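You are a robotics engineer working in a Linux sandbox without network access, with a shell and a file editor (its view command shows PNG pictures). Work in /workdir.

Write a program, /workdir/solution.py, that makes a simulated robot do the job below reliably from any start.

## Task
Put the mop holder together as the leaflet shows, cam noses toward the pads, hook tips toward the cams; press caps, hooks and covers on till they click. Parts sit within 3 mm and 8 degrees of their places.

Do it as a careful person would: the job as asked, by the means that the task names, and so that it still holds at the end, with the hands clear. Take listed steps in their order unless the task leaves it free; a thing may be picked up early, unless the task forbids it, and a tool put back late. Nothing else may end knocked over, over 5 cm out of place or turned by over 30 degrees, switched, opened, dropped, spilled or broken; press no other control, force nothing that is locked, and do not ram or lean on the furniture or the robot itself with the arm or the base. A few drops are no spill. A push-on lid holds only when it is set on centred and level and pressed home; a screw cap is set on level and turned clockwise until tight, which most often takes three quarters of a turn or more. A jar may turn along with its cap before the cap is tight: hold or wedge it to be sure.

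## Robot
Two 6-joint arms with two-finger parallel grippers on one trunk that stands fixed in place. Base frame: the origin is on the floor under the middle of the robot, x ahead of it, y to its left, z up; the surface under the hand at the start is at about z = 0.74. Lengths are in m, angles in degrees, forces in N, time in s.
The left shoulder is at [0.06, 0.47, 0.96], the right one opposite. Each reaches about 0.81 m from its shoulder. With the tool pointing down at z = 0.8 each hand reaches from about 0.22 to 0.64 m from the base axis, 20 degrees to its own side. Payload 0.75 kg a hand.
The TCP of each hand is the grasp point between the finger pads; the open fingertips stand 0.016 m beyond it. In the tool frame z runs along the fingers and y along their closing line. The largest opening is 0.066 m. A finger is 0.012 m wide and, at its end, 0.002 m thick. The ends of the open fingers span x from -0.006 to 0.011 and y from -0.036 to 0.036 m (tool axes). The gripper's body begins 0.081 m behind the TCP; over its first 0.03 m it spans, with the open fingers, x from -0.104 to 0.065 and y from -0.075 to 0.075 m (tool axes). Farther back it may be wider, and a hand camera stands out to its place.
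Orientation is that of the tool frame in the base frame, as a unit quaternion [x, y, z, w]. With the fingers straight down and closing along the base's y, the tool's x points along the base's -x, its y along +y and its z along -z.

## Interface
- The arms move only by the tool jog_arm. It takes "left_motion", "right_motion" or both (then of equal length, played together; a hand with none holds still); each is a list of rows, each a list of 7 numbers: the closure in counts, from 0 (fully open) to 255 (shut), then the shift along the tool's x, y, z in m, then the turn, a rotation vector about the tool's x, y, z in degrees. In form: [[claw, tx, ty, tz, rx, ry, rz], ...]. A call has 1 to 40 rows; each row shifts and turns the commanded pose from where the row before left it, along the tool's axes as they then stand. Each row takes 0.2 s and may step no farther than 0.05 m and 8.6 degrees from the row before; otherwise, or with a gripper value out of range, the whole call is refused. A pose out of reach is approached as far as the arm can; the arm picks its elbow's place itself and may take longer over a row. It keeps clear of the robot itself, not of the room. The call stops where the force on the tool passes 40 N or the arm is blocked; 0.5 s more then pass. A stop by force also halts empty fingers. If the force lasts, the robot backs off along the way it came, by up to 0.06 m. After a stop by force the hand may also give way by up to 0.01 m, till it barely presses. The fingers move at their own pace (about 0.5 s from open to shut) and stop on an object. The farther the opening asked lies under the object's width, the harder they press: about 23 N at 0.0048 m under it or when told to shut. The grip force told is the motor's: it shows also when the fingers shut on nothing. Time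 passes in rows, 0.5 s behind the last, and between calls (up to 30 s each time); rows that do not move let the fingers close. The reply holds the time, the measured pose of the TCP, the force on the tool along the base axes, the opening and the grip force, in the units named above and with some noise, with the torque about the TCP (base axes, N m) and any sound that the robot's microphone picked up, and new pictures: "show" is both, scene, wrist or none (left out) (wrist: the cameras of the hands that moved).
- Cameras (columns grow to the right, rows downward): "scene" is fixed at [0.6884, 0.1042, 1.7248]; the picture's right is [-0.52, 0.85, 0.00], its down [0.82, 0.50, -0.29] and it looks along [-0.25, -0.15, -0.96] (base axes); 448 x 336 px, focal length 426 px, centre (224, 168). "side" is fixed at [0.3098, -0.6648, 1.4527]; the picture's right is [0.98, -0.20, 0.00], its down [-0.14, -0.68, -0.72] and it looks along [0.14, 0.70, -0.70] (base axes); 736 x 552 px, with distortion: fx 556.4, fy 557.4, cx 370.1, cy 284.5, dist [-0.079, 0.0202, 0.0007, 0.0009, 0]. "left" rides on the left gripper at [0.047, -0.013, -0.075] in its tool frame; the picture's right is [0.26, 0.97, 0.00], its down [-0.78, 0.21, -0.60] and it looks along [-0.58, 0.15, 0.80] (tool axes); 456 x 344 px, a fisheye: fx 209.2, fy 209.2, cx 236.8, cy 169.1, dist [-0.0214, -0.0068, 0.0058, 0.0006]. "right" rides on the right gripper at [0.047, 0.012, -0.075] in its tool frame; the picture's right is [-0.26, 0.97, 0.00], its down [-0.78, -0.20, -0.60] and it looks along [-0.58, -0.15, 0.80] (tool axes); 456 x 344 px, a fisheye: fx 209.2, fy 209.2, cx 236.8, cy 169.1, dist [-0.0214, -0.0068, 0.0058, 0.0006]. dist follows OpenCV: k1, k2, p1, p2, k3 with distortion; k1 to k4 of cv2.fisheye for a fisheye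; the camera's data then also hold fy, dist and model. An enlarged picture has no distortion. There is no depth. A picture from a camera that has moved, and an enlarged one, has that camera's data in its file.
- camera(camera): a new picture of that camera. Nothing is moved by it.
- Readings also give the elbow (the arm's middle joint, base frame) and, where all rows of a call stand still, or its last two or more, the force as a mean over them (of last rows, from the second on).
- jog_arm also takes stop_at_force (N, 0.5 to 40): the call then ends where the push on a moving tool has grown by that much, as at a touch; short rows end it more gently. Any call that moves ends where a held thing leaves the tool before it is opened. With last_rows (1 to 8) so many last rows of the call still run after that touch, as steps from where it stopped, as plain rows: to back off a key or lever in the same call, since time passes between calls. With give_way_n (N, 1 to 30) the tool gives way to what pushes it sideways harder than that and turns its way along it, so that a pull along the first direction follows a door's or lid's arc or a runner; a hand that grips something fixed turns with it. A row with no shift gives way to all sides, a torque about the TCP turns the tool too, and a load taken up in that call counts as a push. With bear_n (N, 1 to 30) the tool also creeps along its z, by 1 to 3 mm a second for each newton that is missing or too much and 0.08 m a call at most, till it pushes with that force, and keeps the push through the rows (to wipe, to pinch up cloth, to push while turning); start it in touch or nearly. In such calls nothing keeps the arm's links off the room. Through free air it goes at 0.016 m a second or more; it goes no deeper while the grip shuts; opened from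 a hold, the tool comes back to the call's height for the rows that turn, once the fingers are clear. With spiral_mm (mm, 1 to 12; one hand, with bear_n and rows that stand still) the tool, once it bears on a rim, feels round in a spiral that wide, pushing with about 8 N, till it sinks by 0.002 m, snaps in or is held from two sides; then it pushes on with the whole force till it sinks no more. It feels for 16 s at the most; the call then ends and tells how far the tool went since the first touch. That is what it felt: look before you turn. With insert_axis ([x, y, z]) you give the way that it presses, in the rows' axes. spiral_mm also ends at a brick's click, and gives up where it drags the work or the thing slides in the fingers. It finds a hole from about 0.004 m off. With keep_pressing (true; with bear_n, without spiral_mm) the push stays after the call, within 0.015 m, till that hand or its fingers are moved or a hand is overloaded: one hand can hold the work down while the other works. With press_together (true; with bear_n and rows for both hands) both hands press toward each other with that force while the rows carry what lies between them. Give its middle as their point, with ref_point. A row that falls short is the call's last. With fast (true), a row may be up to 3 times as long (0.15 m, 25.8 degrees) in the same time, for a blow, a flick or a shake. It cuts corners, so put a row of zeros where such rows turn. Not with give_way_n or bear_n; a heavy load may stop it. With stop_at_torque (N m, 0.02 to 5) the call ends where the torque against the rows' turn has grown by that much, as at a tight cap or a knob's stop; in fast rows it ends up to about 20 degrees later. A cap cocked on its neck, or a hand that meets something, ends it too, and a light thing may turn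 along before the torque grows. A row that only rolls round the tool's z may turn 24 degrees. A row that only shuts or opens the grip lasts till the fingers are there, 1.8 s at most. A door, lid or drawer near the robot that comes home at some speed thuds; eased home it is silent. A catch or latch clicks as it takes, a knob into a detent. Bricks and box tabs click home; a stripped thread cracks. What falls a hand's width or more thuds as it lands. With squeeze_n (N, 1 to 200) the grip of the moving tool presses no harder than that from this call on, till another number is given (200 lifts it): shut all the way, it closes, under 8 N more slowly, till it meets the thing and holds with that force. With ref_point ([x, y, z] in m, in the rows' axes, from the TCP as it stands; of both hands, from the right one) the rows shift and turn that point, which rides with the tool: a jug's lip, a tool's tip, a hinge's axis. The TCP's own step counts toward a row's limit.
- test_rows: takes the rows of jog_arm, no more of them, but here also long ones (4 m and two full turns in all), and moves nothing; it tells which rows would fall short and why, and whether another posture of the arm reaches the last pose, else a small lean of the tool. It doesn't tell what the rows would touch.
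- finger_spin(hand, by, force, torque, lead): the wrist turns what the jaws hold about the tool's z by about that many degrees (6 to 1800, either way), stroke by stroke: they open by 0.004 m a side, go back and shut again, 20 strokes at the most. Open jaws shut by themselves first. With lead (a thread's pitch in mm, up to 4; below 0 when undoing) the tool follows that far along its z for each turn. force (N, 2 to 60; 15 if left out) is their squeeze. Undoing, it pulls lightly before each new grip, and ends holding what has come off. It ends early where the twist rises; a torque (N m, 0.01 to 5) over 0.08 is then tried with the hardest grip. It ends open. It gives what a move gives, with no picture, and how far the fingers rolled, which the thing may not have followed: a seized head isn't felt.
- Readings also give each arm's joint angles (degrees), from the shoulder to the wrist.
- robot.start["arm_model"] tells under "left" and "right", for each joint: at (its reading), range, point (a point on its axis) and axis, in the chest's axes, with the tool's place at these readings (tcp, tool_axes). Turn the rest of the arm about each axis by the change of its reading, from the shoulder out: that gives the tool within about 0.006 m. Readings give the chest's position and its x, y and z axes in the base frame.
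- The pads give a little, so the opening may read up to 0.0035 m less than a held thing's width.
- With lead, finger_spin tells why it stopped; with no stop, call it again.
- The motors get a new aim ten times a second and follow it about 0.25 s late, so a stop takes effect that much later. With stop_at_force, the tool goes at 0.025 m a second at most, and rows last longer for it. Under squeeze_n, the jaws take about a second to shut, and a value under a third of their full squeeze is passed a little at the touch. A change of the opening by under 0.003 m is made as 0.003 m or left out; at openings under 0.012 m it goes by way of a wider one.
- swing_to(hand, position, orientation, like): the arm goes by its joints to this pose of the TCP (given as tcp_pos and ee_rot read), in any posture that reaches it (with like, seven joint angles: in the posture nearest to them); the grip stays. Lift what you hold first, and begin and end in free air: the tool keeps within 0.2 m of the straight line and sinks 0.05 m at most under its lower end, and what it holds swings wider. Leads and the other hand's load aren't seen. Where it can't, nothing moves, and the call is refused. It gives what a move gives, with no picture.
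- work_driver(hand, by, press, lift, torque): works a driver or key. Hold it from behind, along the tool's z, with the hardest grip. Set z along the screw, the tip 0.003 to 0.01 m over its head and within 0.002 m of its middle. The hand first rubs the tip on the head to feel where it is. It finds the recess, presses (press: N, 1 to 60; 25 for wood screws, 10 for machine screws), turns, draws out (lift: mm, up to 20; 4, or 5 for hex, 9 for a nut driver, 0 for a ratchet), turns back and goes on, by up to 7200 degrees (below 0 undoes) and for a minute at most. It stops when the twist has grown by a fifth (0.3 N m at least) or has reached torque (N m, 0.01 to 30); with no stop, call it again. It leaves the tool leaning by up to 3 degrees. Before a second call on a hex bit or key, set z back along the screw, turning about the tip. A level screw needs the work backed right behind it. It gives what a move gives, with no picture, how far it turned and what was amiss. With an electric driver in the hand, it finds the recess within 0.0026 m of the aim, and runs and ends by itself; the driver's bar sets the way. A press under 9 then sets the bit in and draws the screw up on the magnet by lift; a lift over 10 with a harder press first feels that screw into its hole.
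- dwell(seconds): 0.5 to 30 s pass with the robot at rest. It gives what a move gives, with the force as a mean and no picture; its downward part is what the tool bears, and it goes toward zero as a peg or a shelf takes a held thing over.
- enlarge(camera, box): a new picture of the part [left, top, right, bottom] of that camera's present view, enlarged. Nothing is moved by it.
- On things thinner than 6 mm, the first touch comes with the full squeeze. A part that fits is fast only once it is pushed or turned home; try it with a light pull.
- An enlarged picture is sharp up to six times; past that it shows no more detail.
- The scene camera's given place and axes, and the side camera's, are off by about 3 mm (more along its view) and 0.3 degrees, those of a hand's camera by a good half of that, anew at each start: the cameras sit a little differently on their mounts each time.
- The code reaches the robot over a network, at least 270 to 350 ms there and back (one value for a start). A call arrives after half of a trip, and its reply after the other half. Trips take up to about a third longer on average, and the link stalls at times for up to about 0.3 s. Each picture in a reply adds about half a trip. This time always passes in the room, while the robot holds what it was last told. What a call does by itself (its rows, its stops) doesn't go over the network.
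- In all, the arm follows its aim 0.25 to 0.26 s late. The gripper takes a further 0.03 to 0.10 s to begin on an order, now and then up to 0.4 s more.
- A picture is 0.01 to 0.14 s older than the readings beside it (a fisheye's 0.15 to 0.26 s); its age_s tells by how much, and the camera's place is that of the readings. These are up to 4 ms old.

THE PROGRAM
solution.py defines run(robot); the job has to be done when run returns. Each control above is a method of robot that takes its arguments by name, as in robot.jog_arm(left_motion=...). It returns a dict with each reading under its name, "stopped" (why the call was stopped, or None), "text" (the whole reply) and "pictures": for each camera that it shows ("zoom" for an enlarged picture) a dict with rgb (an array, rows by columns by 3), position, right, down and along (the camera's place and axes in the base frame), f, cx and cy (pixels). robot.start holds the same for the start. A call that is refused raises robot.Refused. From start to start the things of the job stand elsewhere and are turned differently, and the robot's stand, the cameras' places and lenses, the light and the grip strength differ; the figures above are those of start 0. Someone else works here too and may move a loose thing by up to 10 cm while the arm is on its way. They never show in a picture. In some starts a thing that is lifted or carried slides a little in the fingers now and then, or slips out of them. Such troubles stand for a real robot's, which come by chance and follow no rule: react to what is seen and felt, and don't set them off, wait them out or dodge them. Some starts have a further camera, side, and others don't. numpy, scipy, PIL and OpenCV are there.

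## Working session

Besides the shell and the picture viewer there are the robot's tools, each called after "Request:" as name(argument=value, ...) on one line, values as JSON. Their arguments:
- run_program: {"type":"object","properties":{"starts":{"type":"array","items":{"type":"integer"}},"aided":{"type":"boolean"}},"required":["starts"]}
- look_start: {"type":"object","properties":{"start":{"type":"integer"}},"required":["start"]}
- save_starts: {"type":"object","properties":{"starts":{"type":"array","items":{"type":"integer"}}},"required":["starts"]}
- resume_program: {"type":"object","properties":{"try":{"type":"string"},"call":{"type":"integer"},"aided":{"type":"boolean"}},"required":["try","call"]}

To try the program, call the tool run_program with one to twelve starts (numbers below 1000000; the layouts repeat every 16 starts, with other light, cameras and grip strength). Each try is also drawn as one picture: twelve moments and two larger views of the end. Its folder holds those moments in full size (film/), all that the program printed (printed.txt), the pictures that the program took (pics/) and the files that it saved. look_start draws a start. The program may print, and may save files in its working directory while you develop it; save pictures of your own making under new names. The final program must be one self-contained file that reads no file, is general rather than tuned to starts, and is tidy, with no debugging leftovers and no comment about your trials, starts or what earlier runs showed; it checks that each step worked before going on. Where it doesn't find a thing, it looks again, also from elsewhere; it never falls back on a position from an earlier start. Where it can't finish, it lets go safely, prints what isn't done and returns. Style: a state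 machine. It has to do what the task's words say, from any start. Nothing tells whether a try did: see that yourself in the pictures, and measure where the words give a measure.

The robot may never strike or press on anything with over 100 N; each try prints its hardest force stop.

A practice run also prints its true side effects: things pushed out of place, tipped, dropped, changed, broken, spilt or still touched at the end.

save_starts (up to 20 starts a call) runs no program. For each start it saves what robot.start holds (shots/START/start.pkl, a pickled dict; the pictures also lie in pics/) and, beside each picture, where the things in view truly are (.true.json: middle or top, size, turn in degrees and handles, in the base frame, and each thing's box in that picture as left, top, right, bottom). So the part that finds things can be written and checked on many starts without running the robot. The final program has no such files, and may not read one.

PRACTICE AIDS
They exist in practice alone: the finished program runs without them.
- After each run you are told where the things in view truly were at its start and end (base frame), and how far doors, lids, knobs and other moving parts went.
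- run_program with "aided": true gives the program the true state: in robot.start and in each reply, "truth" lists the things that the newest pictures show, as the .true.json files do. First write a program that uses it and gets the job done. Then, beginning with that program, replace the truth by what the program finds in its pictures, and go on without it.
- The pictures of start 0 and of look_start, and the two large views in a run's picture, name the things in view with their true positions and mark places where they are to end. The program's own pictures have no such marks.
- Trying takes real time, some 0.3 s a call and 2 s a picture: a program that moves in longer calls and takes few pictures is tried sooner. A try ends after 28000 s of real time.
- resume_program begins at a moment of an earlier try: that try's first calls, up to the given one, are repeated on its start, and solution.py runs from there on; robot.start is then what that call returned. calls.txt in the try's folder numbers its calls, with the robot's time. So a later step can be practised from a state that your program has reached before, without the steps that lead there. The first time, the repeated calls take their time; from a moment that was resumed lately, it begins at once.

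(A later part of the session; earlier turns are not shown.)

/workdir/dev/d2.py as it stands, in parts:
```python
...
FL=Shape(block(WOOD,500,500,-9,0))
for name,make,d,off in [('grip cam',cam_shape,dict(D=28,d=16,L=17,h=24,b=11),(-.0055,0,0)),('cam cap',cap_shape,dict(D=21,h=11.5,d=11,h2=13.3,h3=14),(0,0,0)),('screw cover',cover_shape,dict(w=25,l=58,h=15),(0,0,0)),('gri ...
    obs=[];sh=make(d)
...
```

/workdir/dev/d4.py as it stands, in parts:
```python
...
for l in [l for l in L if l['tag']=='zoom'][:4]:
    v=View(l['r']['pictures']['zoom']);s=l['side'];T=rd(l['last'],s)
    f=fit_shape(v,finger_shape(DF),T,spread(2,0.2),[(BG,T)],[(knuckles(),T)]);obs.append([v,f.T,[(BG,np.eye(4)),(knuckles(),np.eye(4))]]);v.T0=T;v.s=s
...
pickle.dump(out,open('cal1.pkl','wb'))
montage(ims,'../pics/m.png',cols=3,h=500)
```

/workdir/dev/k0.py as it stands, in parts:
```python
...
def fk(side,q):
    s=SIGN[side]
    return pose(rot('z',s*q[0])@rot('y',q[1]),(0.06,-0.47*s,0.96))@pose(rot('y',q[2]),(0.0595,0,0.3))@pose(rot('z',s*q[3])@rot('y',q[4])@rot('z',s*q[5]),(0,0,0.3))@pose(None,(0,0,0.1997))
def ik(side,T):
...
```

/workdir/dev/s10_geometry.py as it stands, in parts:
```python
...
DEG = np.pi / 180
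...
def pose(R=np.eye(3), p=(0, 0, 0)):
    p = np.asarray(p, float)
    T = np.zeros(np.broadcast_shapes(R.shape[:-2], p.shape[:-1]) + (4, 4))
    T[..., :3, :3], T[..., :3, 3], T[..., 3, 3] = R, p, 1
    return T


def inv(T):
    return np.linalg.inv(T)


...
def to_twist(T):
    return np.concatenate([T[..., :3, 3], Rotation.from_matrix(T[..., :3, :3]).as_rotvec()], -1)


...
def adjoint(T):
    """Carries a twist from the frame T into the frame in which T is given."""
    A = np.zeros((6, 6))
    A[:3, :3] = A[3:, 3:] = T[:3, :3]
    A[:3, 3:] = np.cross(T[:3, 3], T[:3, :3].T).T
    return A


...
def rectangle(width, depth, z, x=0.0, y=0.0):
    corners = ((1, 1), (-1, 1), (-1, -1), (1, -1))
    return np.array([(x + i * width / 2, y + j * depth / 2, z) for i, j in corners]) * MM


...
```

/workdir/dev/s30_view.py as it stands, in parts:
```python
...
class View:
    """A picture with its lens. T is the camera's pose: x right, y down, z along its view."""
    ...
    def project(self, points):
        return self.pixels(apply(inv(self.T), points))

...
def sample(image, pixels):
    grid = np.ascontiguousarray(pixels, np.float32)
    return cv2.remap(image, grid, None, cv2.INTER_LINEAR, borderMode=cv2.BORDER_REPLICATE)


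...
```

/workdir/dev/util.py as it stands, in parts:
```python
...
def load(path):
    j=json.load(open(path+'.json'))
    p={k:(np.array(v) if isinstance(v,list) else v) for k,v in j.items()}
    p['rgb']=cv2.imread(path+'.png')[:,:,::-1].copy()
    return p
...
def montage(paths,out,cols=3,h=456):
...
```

View /workdir/pics/m.png

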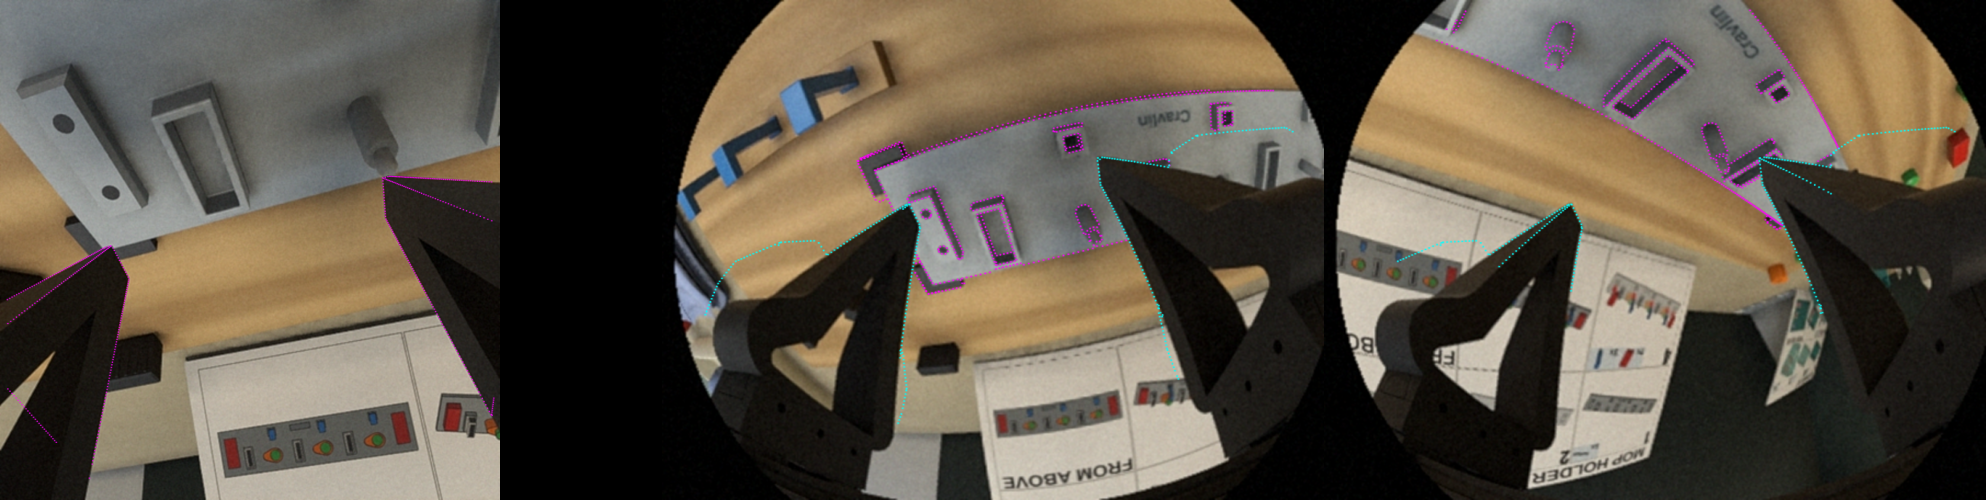

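```bash
cd /workdir/dev; cat > d5.py <<'E'
from dims import *
import pickle,k0
np.set_printoptions(precision=2,suppress=True,linewidth=200)
U=np.array([1000]*3+[57.296]*3)
C=pickle.load(open('cal1.pkl','rb'))
def jac(s,q):
    T=k0.fk(s,q);return np.stack([to_twist(inv(T)@k0.fk(s,q+e*1e-3))/1e-3 for e in np.eye(6)],1)
for s in('right','left'):
    c=[x for x in C if x[0]==s and x[6]=='pic']
    print('fk check',np.mean([to_twist(inv(k0.fk(s,x[1]))@x[2])*U for x in c],0),np.std([to_twist(inv(k0.fk(s,x[1]))@x[2])*U for x in c],0))
    for name,sig in [('j',[2]*6+[1e-6]*12+[1e-6]*3),('j+tool',[2]*6+[3e-3]*3+[.04]*3+[1e-6]*9),('j+tool+base',[2]*6+[3e-3]*3+[.04]*3+[3e-3]*3+[.005]*3+[1e-6]*3),('all',[2]*6+[3e-3]*3+[.04]*3+[3e-3]*3+[.005]*3+[1]*3)]:
        H=[];y=[]
        for _,q,Tr,Tt,_,_,_ in c:
            J=jac(s,q);g=(Tr[2,:3]@J[:3])/DEG/0.3
            H.append(np.hstack([J,np.eye(6),adjoint(inv(Tr)@pose(p=(0.4,0,0.8))),(J*g)[:,[1,2]],(J*g)[:,[3,4]].sum(1,keepdims=True)]));y.append(to_twist(inv(Tr)@Tt))
        w=np.tile(U/np.array([.3]*3+[.15]*3),len(c));H=np.vstack(H);y=np.concatenate(y);A=H*w[:,None]
        x=np.linalg.solve(A.T@A+np.diag(1/np.array(sig)**2),A.T@(w*y))
        print(s,name,'res',((y-H@x).reshape(-1,6)*U).std(0),x[:6],x[6:12]*U,x[12:18]*U,x[18:])
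L=pickle.load(open('../runs/005_start1/log.pkl','rb'));prev=None;n=0
for l in L:
    if l['tag'] in('big','small') and l['side']=='right':
        s=l['side'];qc=k0.ik(s,l['Ts'][-1]);q=np.delete(l['r'][s+'_joint angles'],2);n+=1
        if prev is not None and n<42: print(l['tag'][0],len(l['Ts']),'dc',qc-prev[0],'dq',q-prev[1],'err',q-qc)
        prev=qc,q
E
python3 d5.py
```

```text
fk check [-0.08  0.09  0.04 -0.   -0.06  0.04] [0.21 0.28 0.29 0.05 0.05 0.05]
right j res [0.37 0.32 0.34 0.16 0.17 0.09] [-0.72  0.42 -0.88  1.46  1.56 -0.8 ] [ 0.  0.  0.  0. -0. -0.] [ 0.  0. -0.  0.  0. -0.] [0. 0. 0.]
right j+tool res [0.27 0.26 0.34 0.15 0.18 0.09] [-0.74  0.46 -0.94  1.51  1.54 -0.37] [ 1.68  0.26  0.07  0.05 -0.03 -0.48] [ 0.  0.  0. -0.  0.  0.] [ 0.  0. -0.]
right j+tool+base res [0.26 0.25 0.21 0.11 0.13 0.08] [-0.64 -0.41  0.18  1.42  1.33 -0.23] [ 1.56  0.27 -0.03  0.02 -0.04 -0.3 ] [ 3.05  1.32 -2.34 -0.04  0.07  0.12] [ 0. -0. -0.]
right all res [0.22 0.24 0.21 0.1  0.13 0.08] [-0.64  0.14 -0.33  1.42  1.2  -0.23] [ 1.58  0.26  0.97  0.01 -0.03 -0.3 ] [ 2.39  0.86 -1.17 -0.13  0.12  0.1 ] [ 0.26 -0.43 -0.1 ]
fk check [-0.07 -0.05  0.15 -0.01 -0.04 -0.04] [0.37 0.27 0.3  0.06 0.06 0.06]
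left j res [0.34 0.45 0.56 0.15 0.15 0.08] [ 0.3  -0.87  1.34  0.27 -1.68  2.99] [ 0. -0.  0.  0.  0. -0.] [-0. -0. -0. -0. -0.  0.] [0. 0. 0.]
left j+tool res [0.22 0.44 0.5  0.15 0.15 0.08] [ 0.28 -0.72  1.15  0.28 -1.63  1.28] [ 1.64  0.02 -0.4   0.06  0.09 -1.68] [-0.  0. -0. -0. -0.  0.] [-0. -0.  0.]
left j+tool+base res [0.27 0.21 0.32 0.11 0.11 0.06] [ 0.18  0.02 -0.07  0.13 -1.5   1.12] [ 1.72  0.12  0.15  0.03  0.11 -1.47] [-4.    1.14  1.64 -0.02  0.29  0.26] [-0. -0.  0.]
left all res [0.21 0.2  0.27 0.12 0.11 0.07] [ 0.16 -0.81  0.58  0.1  -1.33  1.1 ] [ 1.7   0.09 -0.92  0.02  0.1  -1.44] [-3.44  0.38 -0.05 -0.15  0.26  0.27] [-0.36  0.54  0.09]
b 4 dc [  1.25   1.03  12.11   0.   -13.14   1.25] dq [  1.3   0.8  11.9   0.2 -13.1   0.9] err [-0.14 -0.5  -0.26  0.5   0.26 -0.14]
b 4 dc [  1.91  -4.06   7.99 -16.31 -18.87  11.33] dq [  2.   -2.3   8.  -16.  -18.9  11.4] err [-0.05  1.26 -0.25  0.81  0.23 -0.07]
s 1 dc [-0.04 -0.11 -0.07  0.06  0.16 -0.12] dq [ 0.1 -0.2  0.2 -0.2 -0.2  0.1] err [ 0.09  1.17  0.02  0.55 -0.13  0.15]
s 1 dc [-0.11 -0.14  0.14  0.03 -0.03 -0.12] dq [ 0.   0.   0.   0.   0.  -0.1] err [ 0.2   1.31 -0.12  0.52 -0.1   0.17]
s 1 dc [ 0.01  0.74 -1.01  0.06  0.26 -0.09] dq [0. 0. 0. 0. 0. 0.] err [ 0.19  0.56  0.89  0.46 -0.36  0.25]
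s 1 dc [ 0.08 -0.58  1.05 -0.15 -0.44  0.28] dq [0. 0. 0. 0. 0. 0.] err [ 0.1   1.14 -0.16  0.6   0.07 -0.02]
s 1 dc [ 0.3  -0.45  1.38 -0.34 -0.82  0.7 ] dq [ 0.  -0.2  1.4 -0.3 -0.9  0.5] err [-0.19  1.39 -0.14  0.64 -0.01 -0.22]
s 1 dc [-0.03 -0.18  0.39 -0.05 -0.21  0.05] dq [ 0.1 -0.2  0.4 -0.1 -0.3  0.2] err [-0.06  1.37 -0.14  0.59 -0.1  -0.07]
s 1 dc [ 0.1   0.47 -0.89  0.08  0.43 -0.05] dq [0.1 0.  0.  0.  0.  0. ] err [-0.06  0.91  0.76  0.51 -0.53 -0.02]
s 1 dc [-0.36  0.21 -0.62  0.22  0.3  -0.58] dq [-0.1  0.  -0.7  0.1  0.4 -0.5] err [ 0.2   0.7   0.68  0.38 -0.43  0.06]
s 1 dc [-0.1   0.42 -0.5   0.05  0.05 -0.15] dq [-0.1  0.  -0.4  0.2  0.3 -0.3] err [ 0.2   0.28  0.78  0.53 -0.19 -0.09]
s 1 dc [ 0.07 -0.46  0.66 -0.08 -0.18  0.16] dq [0. 0. 0. 0. 0. 0.] err [ 0.14  0.74  0.11  0.6  -0.   -0.25]
s 1 dc [ 0.12 -0.29  0.54 -0.1  -0.21  0.23] dq [ 0.   0.   0.1  0.  -0.1  0.1] err [ 0.02  1.02 -0.33  0.71  0.11 -0.38]
s 1 dc [-0.04  0.19 -0.56  0.11  0.35 -0.19] dq [0. 0. 0. 0. 0. 0.] err [ 0.06  0.84  0.23  0.6  -0.24 -0.19]
s 1 dc [ 0.07 -0.33  0.24  0.    0.1   0.05] dq [0.  0.  0.  0.  0.1 0. ] err [-0.01  1.17 -0.01  0.6  -0.24 -0.24]
s 1 dc [-0.45 -0.05 -0.53  0.29  0.45 -0.74] dq [-0.3  0.   0.1  0.3  0.4 -0.6] err [ 0.14  1.22  0.62  0.61 -0.28 -0.1 ]
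s 1 dc [ 0.02  0.59 -1.08  0.12  0.47 -0.16] dq [ 0.   0.  -1.2  0.2  0.6 -0.1] err [ 0.13  0.63  0.5   0.69 -0.16 -0.03]
s 3 dc [ 0.37 -0.13 -0.48  0.03  0.68  0.2 ] dq [ 0.1  0.  -0.4  0.   0.6 -0.1] err [-0.14  0.75  0.58  0.66 -0.24 -0.33]
s 3 dc [-0.01  0.76 -1.33  0.14  0.55 -0.22] dq [ 0.   0.  -1.2  0.1  0.6  0. ] err [-0.13 -0.01  0.72  0.62 -0.18 -0.11]
s 3 dc [ 0.17 -0.57  0.99 -0.15 -0.36  0.35] dq [0.2 0.  0.  0.  0.  0.1] err [-0.1   0.56 -0.27  0.77  0.18 -0.36]
s 3 dc [ 0.23 -0.38  0.73 -0.16 -0.28  0.39] dq [ 0.1  0.   0.6 -0.1 -0.3  0.3] err [-0.23  0.94 -0.4   0.83  0.16 -0.45]
s 3 dc [-0.37  0.1   0.32  0.01 -0.5  -0.27] dq [-0.1  0.   0.3  0.  -0.5  0. ] err [ 0.04  0.84 -0.43  0.81  0.16 -0.18]
s 3 dc [-0.16 -0.66  0.62  0.06  0.   -0.19] dq [-0.1 -0.1  0.7  0.  -0.1 -0.1] err [ 0.1   1.41 -0.35  0.76  0.06 -0.09]
s 3 dc [ 0.15  0.1   0.16 -0.11 -0.21  0.27] dq [ 0.   0.   0.2  0.  -0.1  0. ] err [-0.06  1.3  -0.3   0.87  0.17 -0.36]
s 3 dc [ 0.02  0.74 -1.45  0.17  0.69 -0.24] dq [ 0.   0.  -0.5  0.   0.4  0. ] err [-0.07  0.56  0.64  0.7  -0.12 -0.12]
s 3 dc [ 0.32 -0.74  1.26 -0.23 -0.42  0.56] dq [ 0.2  0.   0.4 -0.1 -0.2  0.2] err [-0.19  1.3  -0.22  0.83  0.11 -0.48]
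s 3 dc [-0.31 -0.06 -0.45  0.22  0.42 -0.54] dq [-0.1  0.   0.   0.1  0.2 -0.3] err [ 0.02  1.37  0.23  0.71 -0.11 -0.23]
s 3 dc [ 0.06 -0.57  0.93 -0.11 -0.34  0.2 ] dq [ 0.  -0.5  0.3  0.  -0.1  0. ] err [-0.04  1.43 -0.4   0.81  0.12 -0.44]
s 3 dc [ 0.35  0.62 -0.91 -0.04  0.36  0.29] dq [0.2 0.  0.  0.  0.  0.3] err [-0.19  0.81  0.51  0.85 -0.24 -0.43]
s 3 dc [-0.05  0.04  0.66 -0.16 -0.69  0.21] dq [ 0.   0.   0.1 -0.2 -0.3  0.2] err [-0.15  0.77 -0.05  0.81  0.15 -0.44]
s 3 dc [ 0.24 -0.22  0.32 -0.1  -0.04  0.31] dq [ 0.2  0.   0.3 -0.1 -0.1  0.3] err [-0.19  0.99 -0.07  0.81  0.09 -0.45]
s 3 dc [-0.42  0.04 -0.61  0.27  0.45 -0.7 ] dq [-0.1  0.   0.1  0.1  0.1 -0.4] err [ 0.13  0.95  0.64  0.64 -0.26 -0.15]
b 3 dc [  7.7    5.41  -3.23 -21.58  -6.91  22.88] dq [  7.8   4.1  -3.2 -21.4  -6.6  22.8] err [ 0.24 -0.36  0.67  0.82  0.06 -0.23]
b 10 dc [-11.08   2.11 -11.55  37.72  29.1   24.66] dq [-11.3   2.2 -11.8  37.3  28.9  24.4] err [ 0.01 -0.28  0.42  0.4  -0.15 -0.49]
b 12 dc [ -3.82 -25.88  41.07   0.   -15.19 -93.82] dq [ -3.9 -24.7  40.5   0.5 -14.9 -93.9] err [-0.07  0.91 -0.15  0.9   0.14 -0.57]
b 8 dc [  4.48  24.08 -32.13  20.15 -17.82 -38.65] dq [  4.6  22.8 -31.5  19.3 -17.7 -37.6] err [ 0.06 -0.38  0.48  0.05  0.26  0.48]
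b 7 dc [  0.59  -1.6   -2.59 -20.15  30.06 -16.28] dq [  0.5   0.   -2.6 -19.9  29.6 -16.6] err [-0.04  1.23  0.47  0.3  -0.2   0.16]
b 12 dc [  0.   0.   0.  -0.   0. -90.] dq [  0.    0.   -0.4   0.    0.4 -89.9] err [-0.04  1.23  0.07  0.3   0.2   0.26]
b 5 dc [  8.67   1.44   0.78 -28.48 -21.01  24.87] dq [  8.9   0.1   0.2 -28.1 -20.7  24.5] err [ 0.2  -0.12 -0.51  0.68  0.52 -0.11]
s 1 dc [ 0.29  0.42 -0.62 -0.01  0.3   0.19] dq [0.  0.  0.  0.  0.  0.1] err [-0.1  -0.54  0.11  0.69  0.22 -0.21]
```

```bash
cd /workdir/dev; cat > d6.py <<'E'
from dims import *
import pickle,k0
np.set_printoptions(precision=2,suppress=True,linewidth=200)
def jac(s,q):
    T=k0.fk(s,q);J=np.stack([to_twist(inv(T)@k0.fk(s,q+e*1e-3))/1e-3/DEG for e in np.eye(6)],1)
    return np.vstack([T[:3,:3]@J[:3],T[:3,:3]@J[3:]])
L=pickle.load(open('../runs/005_start1/log.pkl','rb'))
for s in('right','left'):
    E=[];Tq=[];Q=[];G=[];tg=[]
    for l in L:
        if l['tag'] in('big','small') and l['side']==s:
            qc=k0.ik(s,l['Ts'][-1]);q=np.delete(l['r'][s+'_joint angles'],2);J=jac(s,q)
            E.append(q-qc);Tq.append(J.T@np.r_[l['r'][s+'_contact_force'],l['r'][s+'_torque']]);Q.append(q);G.append(J[2]);tg.append(l['tag'])
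    E,Tq,Q,G=map(np.array,(E,Tq,Q,G));dq=np.vstack([np.zeros(6),np.diff(Q,axis=0)]);sm=np.array(tg)=='small'
    for j in range(6):
        A=np.c_[E[:,j]*DEG,G[:,j],np.ones(len(E))];x=np.linalg.lstsq(A,Tq[:,j],rcond=1e-6)[0]
        o=''
        for m,n in((sm,'small'),(~sm,'big')):
            for d in(1,-1):
                e=E[m&(d*dq[:,j]>0.15),j];o+=' %s%+d: %.2f±%.2f(%d)'%(n,d,e.mean() if len(e) else 0,e.std() if len(e) else 0,len(e))
        print(s,j,x,'res %.3f of %.3f'%((A@x-Tq[:,j]).std(),Tq[:,j].std()),o)
    for i in np.flatnonzero(~sm): print('   ',Q[i].round(0),np.sign(dq[i].round(0)),E[i],G[i])
E
python3 d6.py
```

```text
right 0 [-20.06   0.     0.17] res 0.560 of 0.562  small+1: -0.16±0.05(6) small-1: 0.08±0.11(3) big+1: 0.04±0.12(7) big-1: -0.03±0.04(2)
right 1 [36.92  8.44  4.82] res 1.063 of 1.198  small+1: -0.52±0.00(1) small-1: 1.34±0.10(4) big+1: -0.38±0.08(4) big-1: 1.08±0.18(2)
right 2 [241.84 -25.09  -8.5 ] res 1.171 of 2.169  small+1: -0.39±0.22(19) small-1: 0.51±0.20(11) big+1: -0.39±0.23(5) big-1: 0.42±0.20(5)
right 3 [-10.24  -0.77   0.09] res 0.151 of 0.153  small+1: 0.53±0.09(8) small-1: 0.72±0.09(8) big+1: 0.51±0.28(5) big-1: 0.65±0.21(4)
right 4 [-63.38  -1.31  -0.37] res 1.278 of 1.313  small+1: -0.09±0.18(14) small-1: 0.22±0.20(15) big+1: -0.05±0.18(3) big-1: 0.33±0.25(7)
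right 5 [-2.23  0.    0.01] res 0.034 of 0.035  small+1: -0.34±0.16(14) small-1: -0.06±0.19(11) big+1: -0.21±0.15(5) big-1: -0.00±0.39(5)
    [34. 39. 60.  0. 80. 34.] [0. 0. 0. 0. 0. 0.] [-0.19 -0.27 -0.05  0.3   0.22  0.21] [ 0.   -0.53 -0.3   0.   -0.   -0.  ]
    [35. 40. 72.  0. 67. 35.] [ 1.  1.  1.  0. -1.  1.] [-0.14 -0.5  -0.26  0.5   0.26 -0.14] [-0.   -0.52 -0.28  0.   -0.   -0.  ]
    [ 37.  38.  80. -16.  48.  47.] [ 1. -1.  1. -1. -1.  1.] [-0.05  1.26 -0.25  0.81  0.23 -0.07] [ 0.   -0.55 -0.31 -0.03 -0.04  0.  ]
    [ 46.  41.  78. -37.  42.  69.] [ 1.  1. -1. -1. -1.  1.] [ 0.24 -0.36  0.67  0.82  0.06 -0.23] [ 0.   -0.58 -0.34 -0.07 -0.04  0.  ]
    [34. 43. 66.  0. 71. 94.] [-1.  1. -1.  1.  1.  1.] [ 0.01 -0.28  0.42  0.4  -0.15 -0.49] [-0.   -0.53 -0.28  0.    0.    0.  ]
    [ 30.  18. 107.   1.  56.  -0.] [-1. -1.  1.  0. -1. -1.] [-0.07  0.91 -0.15  0.9   0.14 -0.57] [ 0.   -0.39 -0.24  0.    0.   -0.  ]
    [ 35.  41.  75.  20.  38. -38.] [ 1.  1. -1.  1. -1. -1.] [ 0.06 -0.38  0.48  0.05  0.26  0.48] [-0.   -0.6  -0.36  0.04 -0.08  0.  ]
    [ 36.  41.  73.   0.  68. -54.] [ 0.  0. -1. -1.  1. -1.] [-0.04  1.23  0.47  0.3  -0.2   0.16] [-0.   -0.51 -0.27  0.    0.01  0.  ]
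    [  36.   41.   72.    0.   68. -144.] [ 0.  0.  0.  0.  0. -1.] [-0.04  1.23  0.07  0.3   0.2   0.26] [ 0.   -0.51 -0.27  0.    0.01 -0.  ]
    [  44.   41.   72.  -28.   48. -120.] [ 1.  0.  0. -1. -1.  1.] [ 0.2  -0.12 -0.51  0.68  0.52 -0.11] [ 0.   -0.59 -0.35 -0.06 -0.05  0.  ]
    [  45.   42.   74.  -25.   35. -138.] [ 1.  0.  1.  1. -1. -1.] [ 0.02  0.29 -0.78  0.69  0.84 -0.36] [-0.   -0.62 -0.37 -0.04 -0.08  0.  ]
left 0 [-26.35  -0.    -0.  ] res 0.644 of 0.648  small+1: -0.16±0.03(7) small-1: 0.21±0.05(9) big+1: -0.06±0.15(8) big-1: 0.09±0.09(2)
left 1 [-1.14  0.6   0.79] res 1.099 of 1.100  small+1: -0.10±0.09(8) small-1: 1.73±0.05(5) big+1: -0.04±0.11(4) big-1: 1.20±0.64(4)
left 2 [221.49   2.34   2.39] res 1.481 of 2.457  small+1: -0.79±0.41(14) small-1: 0.10±0.28(17) big+1: -0.74±0.15(4) big-1: -0.02±0.32(6)
left 3 [-11.68  -1.19   0.01] res 0.177 of 0.184  small+1: -0.17±0.06(2) small-1: 0.16±0.08(3) big+1: 0.09±0.15(3) big-1: 0.28±0.18(4)
left 4 [-95.2   -4.8    0.38] res 1.625 of 1.756  small+1: 0.02±0.37(11) small-1: 0.44±0.39(13) big+1: 0.07±0.39(3) big-1: 0.43±0.24(7)
left 5 [-2.72 -0.    0.01] res 0.034 of 0.035  small+1: -0.14±0.16(13) small-1: 0.18±0.15(13) big+1: -0.20±0.18(5) big-1: 0.05±0.14(5)
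    [39. 48. 45.  0. 87. 39.] [0. 0. 0. 0. 0. 0.] [ 0.3  -0.08  0.15  0.1   0.23  0.1 ] [ 0.   -0.56 -0.3   0.    0.   -0.  ]
    [40. 47. 60.  0. 73. 40.] [ 1.  0.  1.  0. -1.  1.] [-0.01  0.17 -0.69  0.1   0.22 -0.01] [-0.   -0.55 -0.29  0.   -0.   -0.  ]
    [ 42.  44.  68. -16.  55.  50.] [ 1. -1.  1. -1. -1.  1.] [-0.18  1.6  -0.82  0.28  0.67 -0.33] [-0.   -0.57 -0.32 -0.04 -0.04 -0.  ]
    [ 49.  48.  63. -34.  50.  68.] [ 1.  1. -1. -1. -1.  1.] [ 0.22 -0.03 -0.28  0.56  0.8  -0.31] [ 0.   -0.62 -0.35 -0.08 -0.04  0.  ]
    [38. 51. 52.  0. 78. 98.] [-1.  1. -1.  1.  1.  1.] [-0.    0.08 -0.52  0.1   0.54 -0.4 ] [ 0.   -0.56 -0.29  0.    0.    0.  ]
    [36. 23. 99.  0. 59.  6.] [-1. -1.  1.  0. -1. -1.] [ 0.17  1.17 -0.51  0.1   0.14  0.07] [-0.   -0.42 -0.25  0.    0.    0.  ]
    [ 39.  47.  63.  15.  43. -30.] [ 1.  1. -1.  1. -1. -1.] [-0.18 -0.23  0.38 -0.1   0.49  0.01] [ 0.   -0.63 -0.37  0.03 -0.08  0.  ]
    [ 40.  47.  60.   0.  73. -50.] [ 0.  0. -1. -1.  1. -1.] [-0.21  0.89  0.33  0.2  -0.42 -0.11] [ 0.   -0.54 -0.28  0.    0.    0.  ]
    [  40.   47.   60.    0.   74. -140.] [ 0.  0.  0.  0.  0. -1.] [-0.01  0.89 -0.07  0.1   0.08  0.29] [ 0.   -0.54 -0.28  0.    0.    0.  ]
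    [  48.   49.   58.  -27.   55. -120.] [ 1.  1. -1. -1. -1.  1.] [ 0.08 -0.    0.05  0.09  0.14  0.05] [ 0.   -0.62 -0.35 -0.07 -0.05  0.  ]
    [  48.   51.   60.  -24.   42. -137.] [ 1.  0.  1.  1. -1. -1.] [-0.19  1.85 -0.92  0.27  0.52 -0.05] [-0.   -0.65 -0.38 -0.05 -0.08 -0.  ]
```

```bash
cd /workdir/dev; cat > d7.py <<'E'
from dims import *
import pickle,json
ims=[]
for s,z in((1,0.74),(3,.74),(4,.74),(12,.74),(11,.74),(9,0.74),(7,0.833),(1,0.833)):
    d=pickle.load(open(f'../shots/{s}/start.pkl','rb'));v=View(d['pictures']['scene'])
    c=[t for t in json.load(open(f'../shots/{s}/pics/000_scene.true.json'))['things'] if t['name']=='tool hook'][0]['centre']
    bx,by=c[0]+0.065,c[1]+0.18
    x,y=np.meshgrid(np.arange(0.9,0.1,-0.002),np.arange(0.75,-0.75,-0.002),indexing='ij')
    im=sample(v.rgb,v.project(np.stack([x,y,0*x+z],-1))).astype(np.uint8)
    P=lambda x,y:(int((0.75-y)/0.002),int((0.9-x)/0.002))
    if z<0.8:
        cv2.rectangle(im,P(bx-.175,by-.42),P(bx+.175,by+.42),(255,0,255));cv2.line(im,P(bx+.2,by-.21),P(bx+.2,by+.21),(255,0,0))
    for xx in(0.15,0.2,0.25): cv2.line(im,P(xx,0.3),P(xx,-0.3),(0,255,0))
    cv2.putText(im,str(s),(5,20),0,0.7,(255,255,0));ims.append(im)
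montage(ims,'../pics/m.png',cols=2,h=340)
E
python3 d7.py
```

```text
(no output)
```

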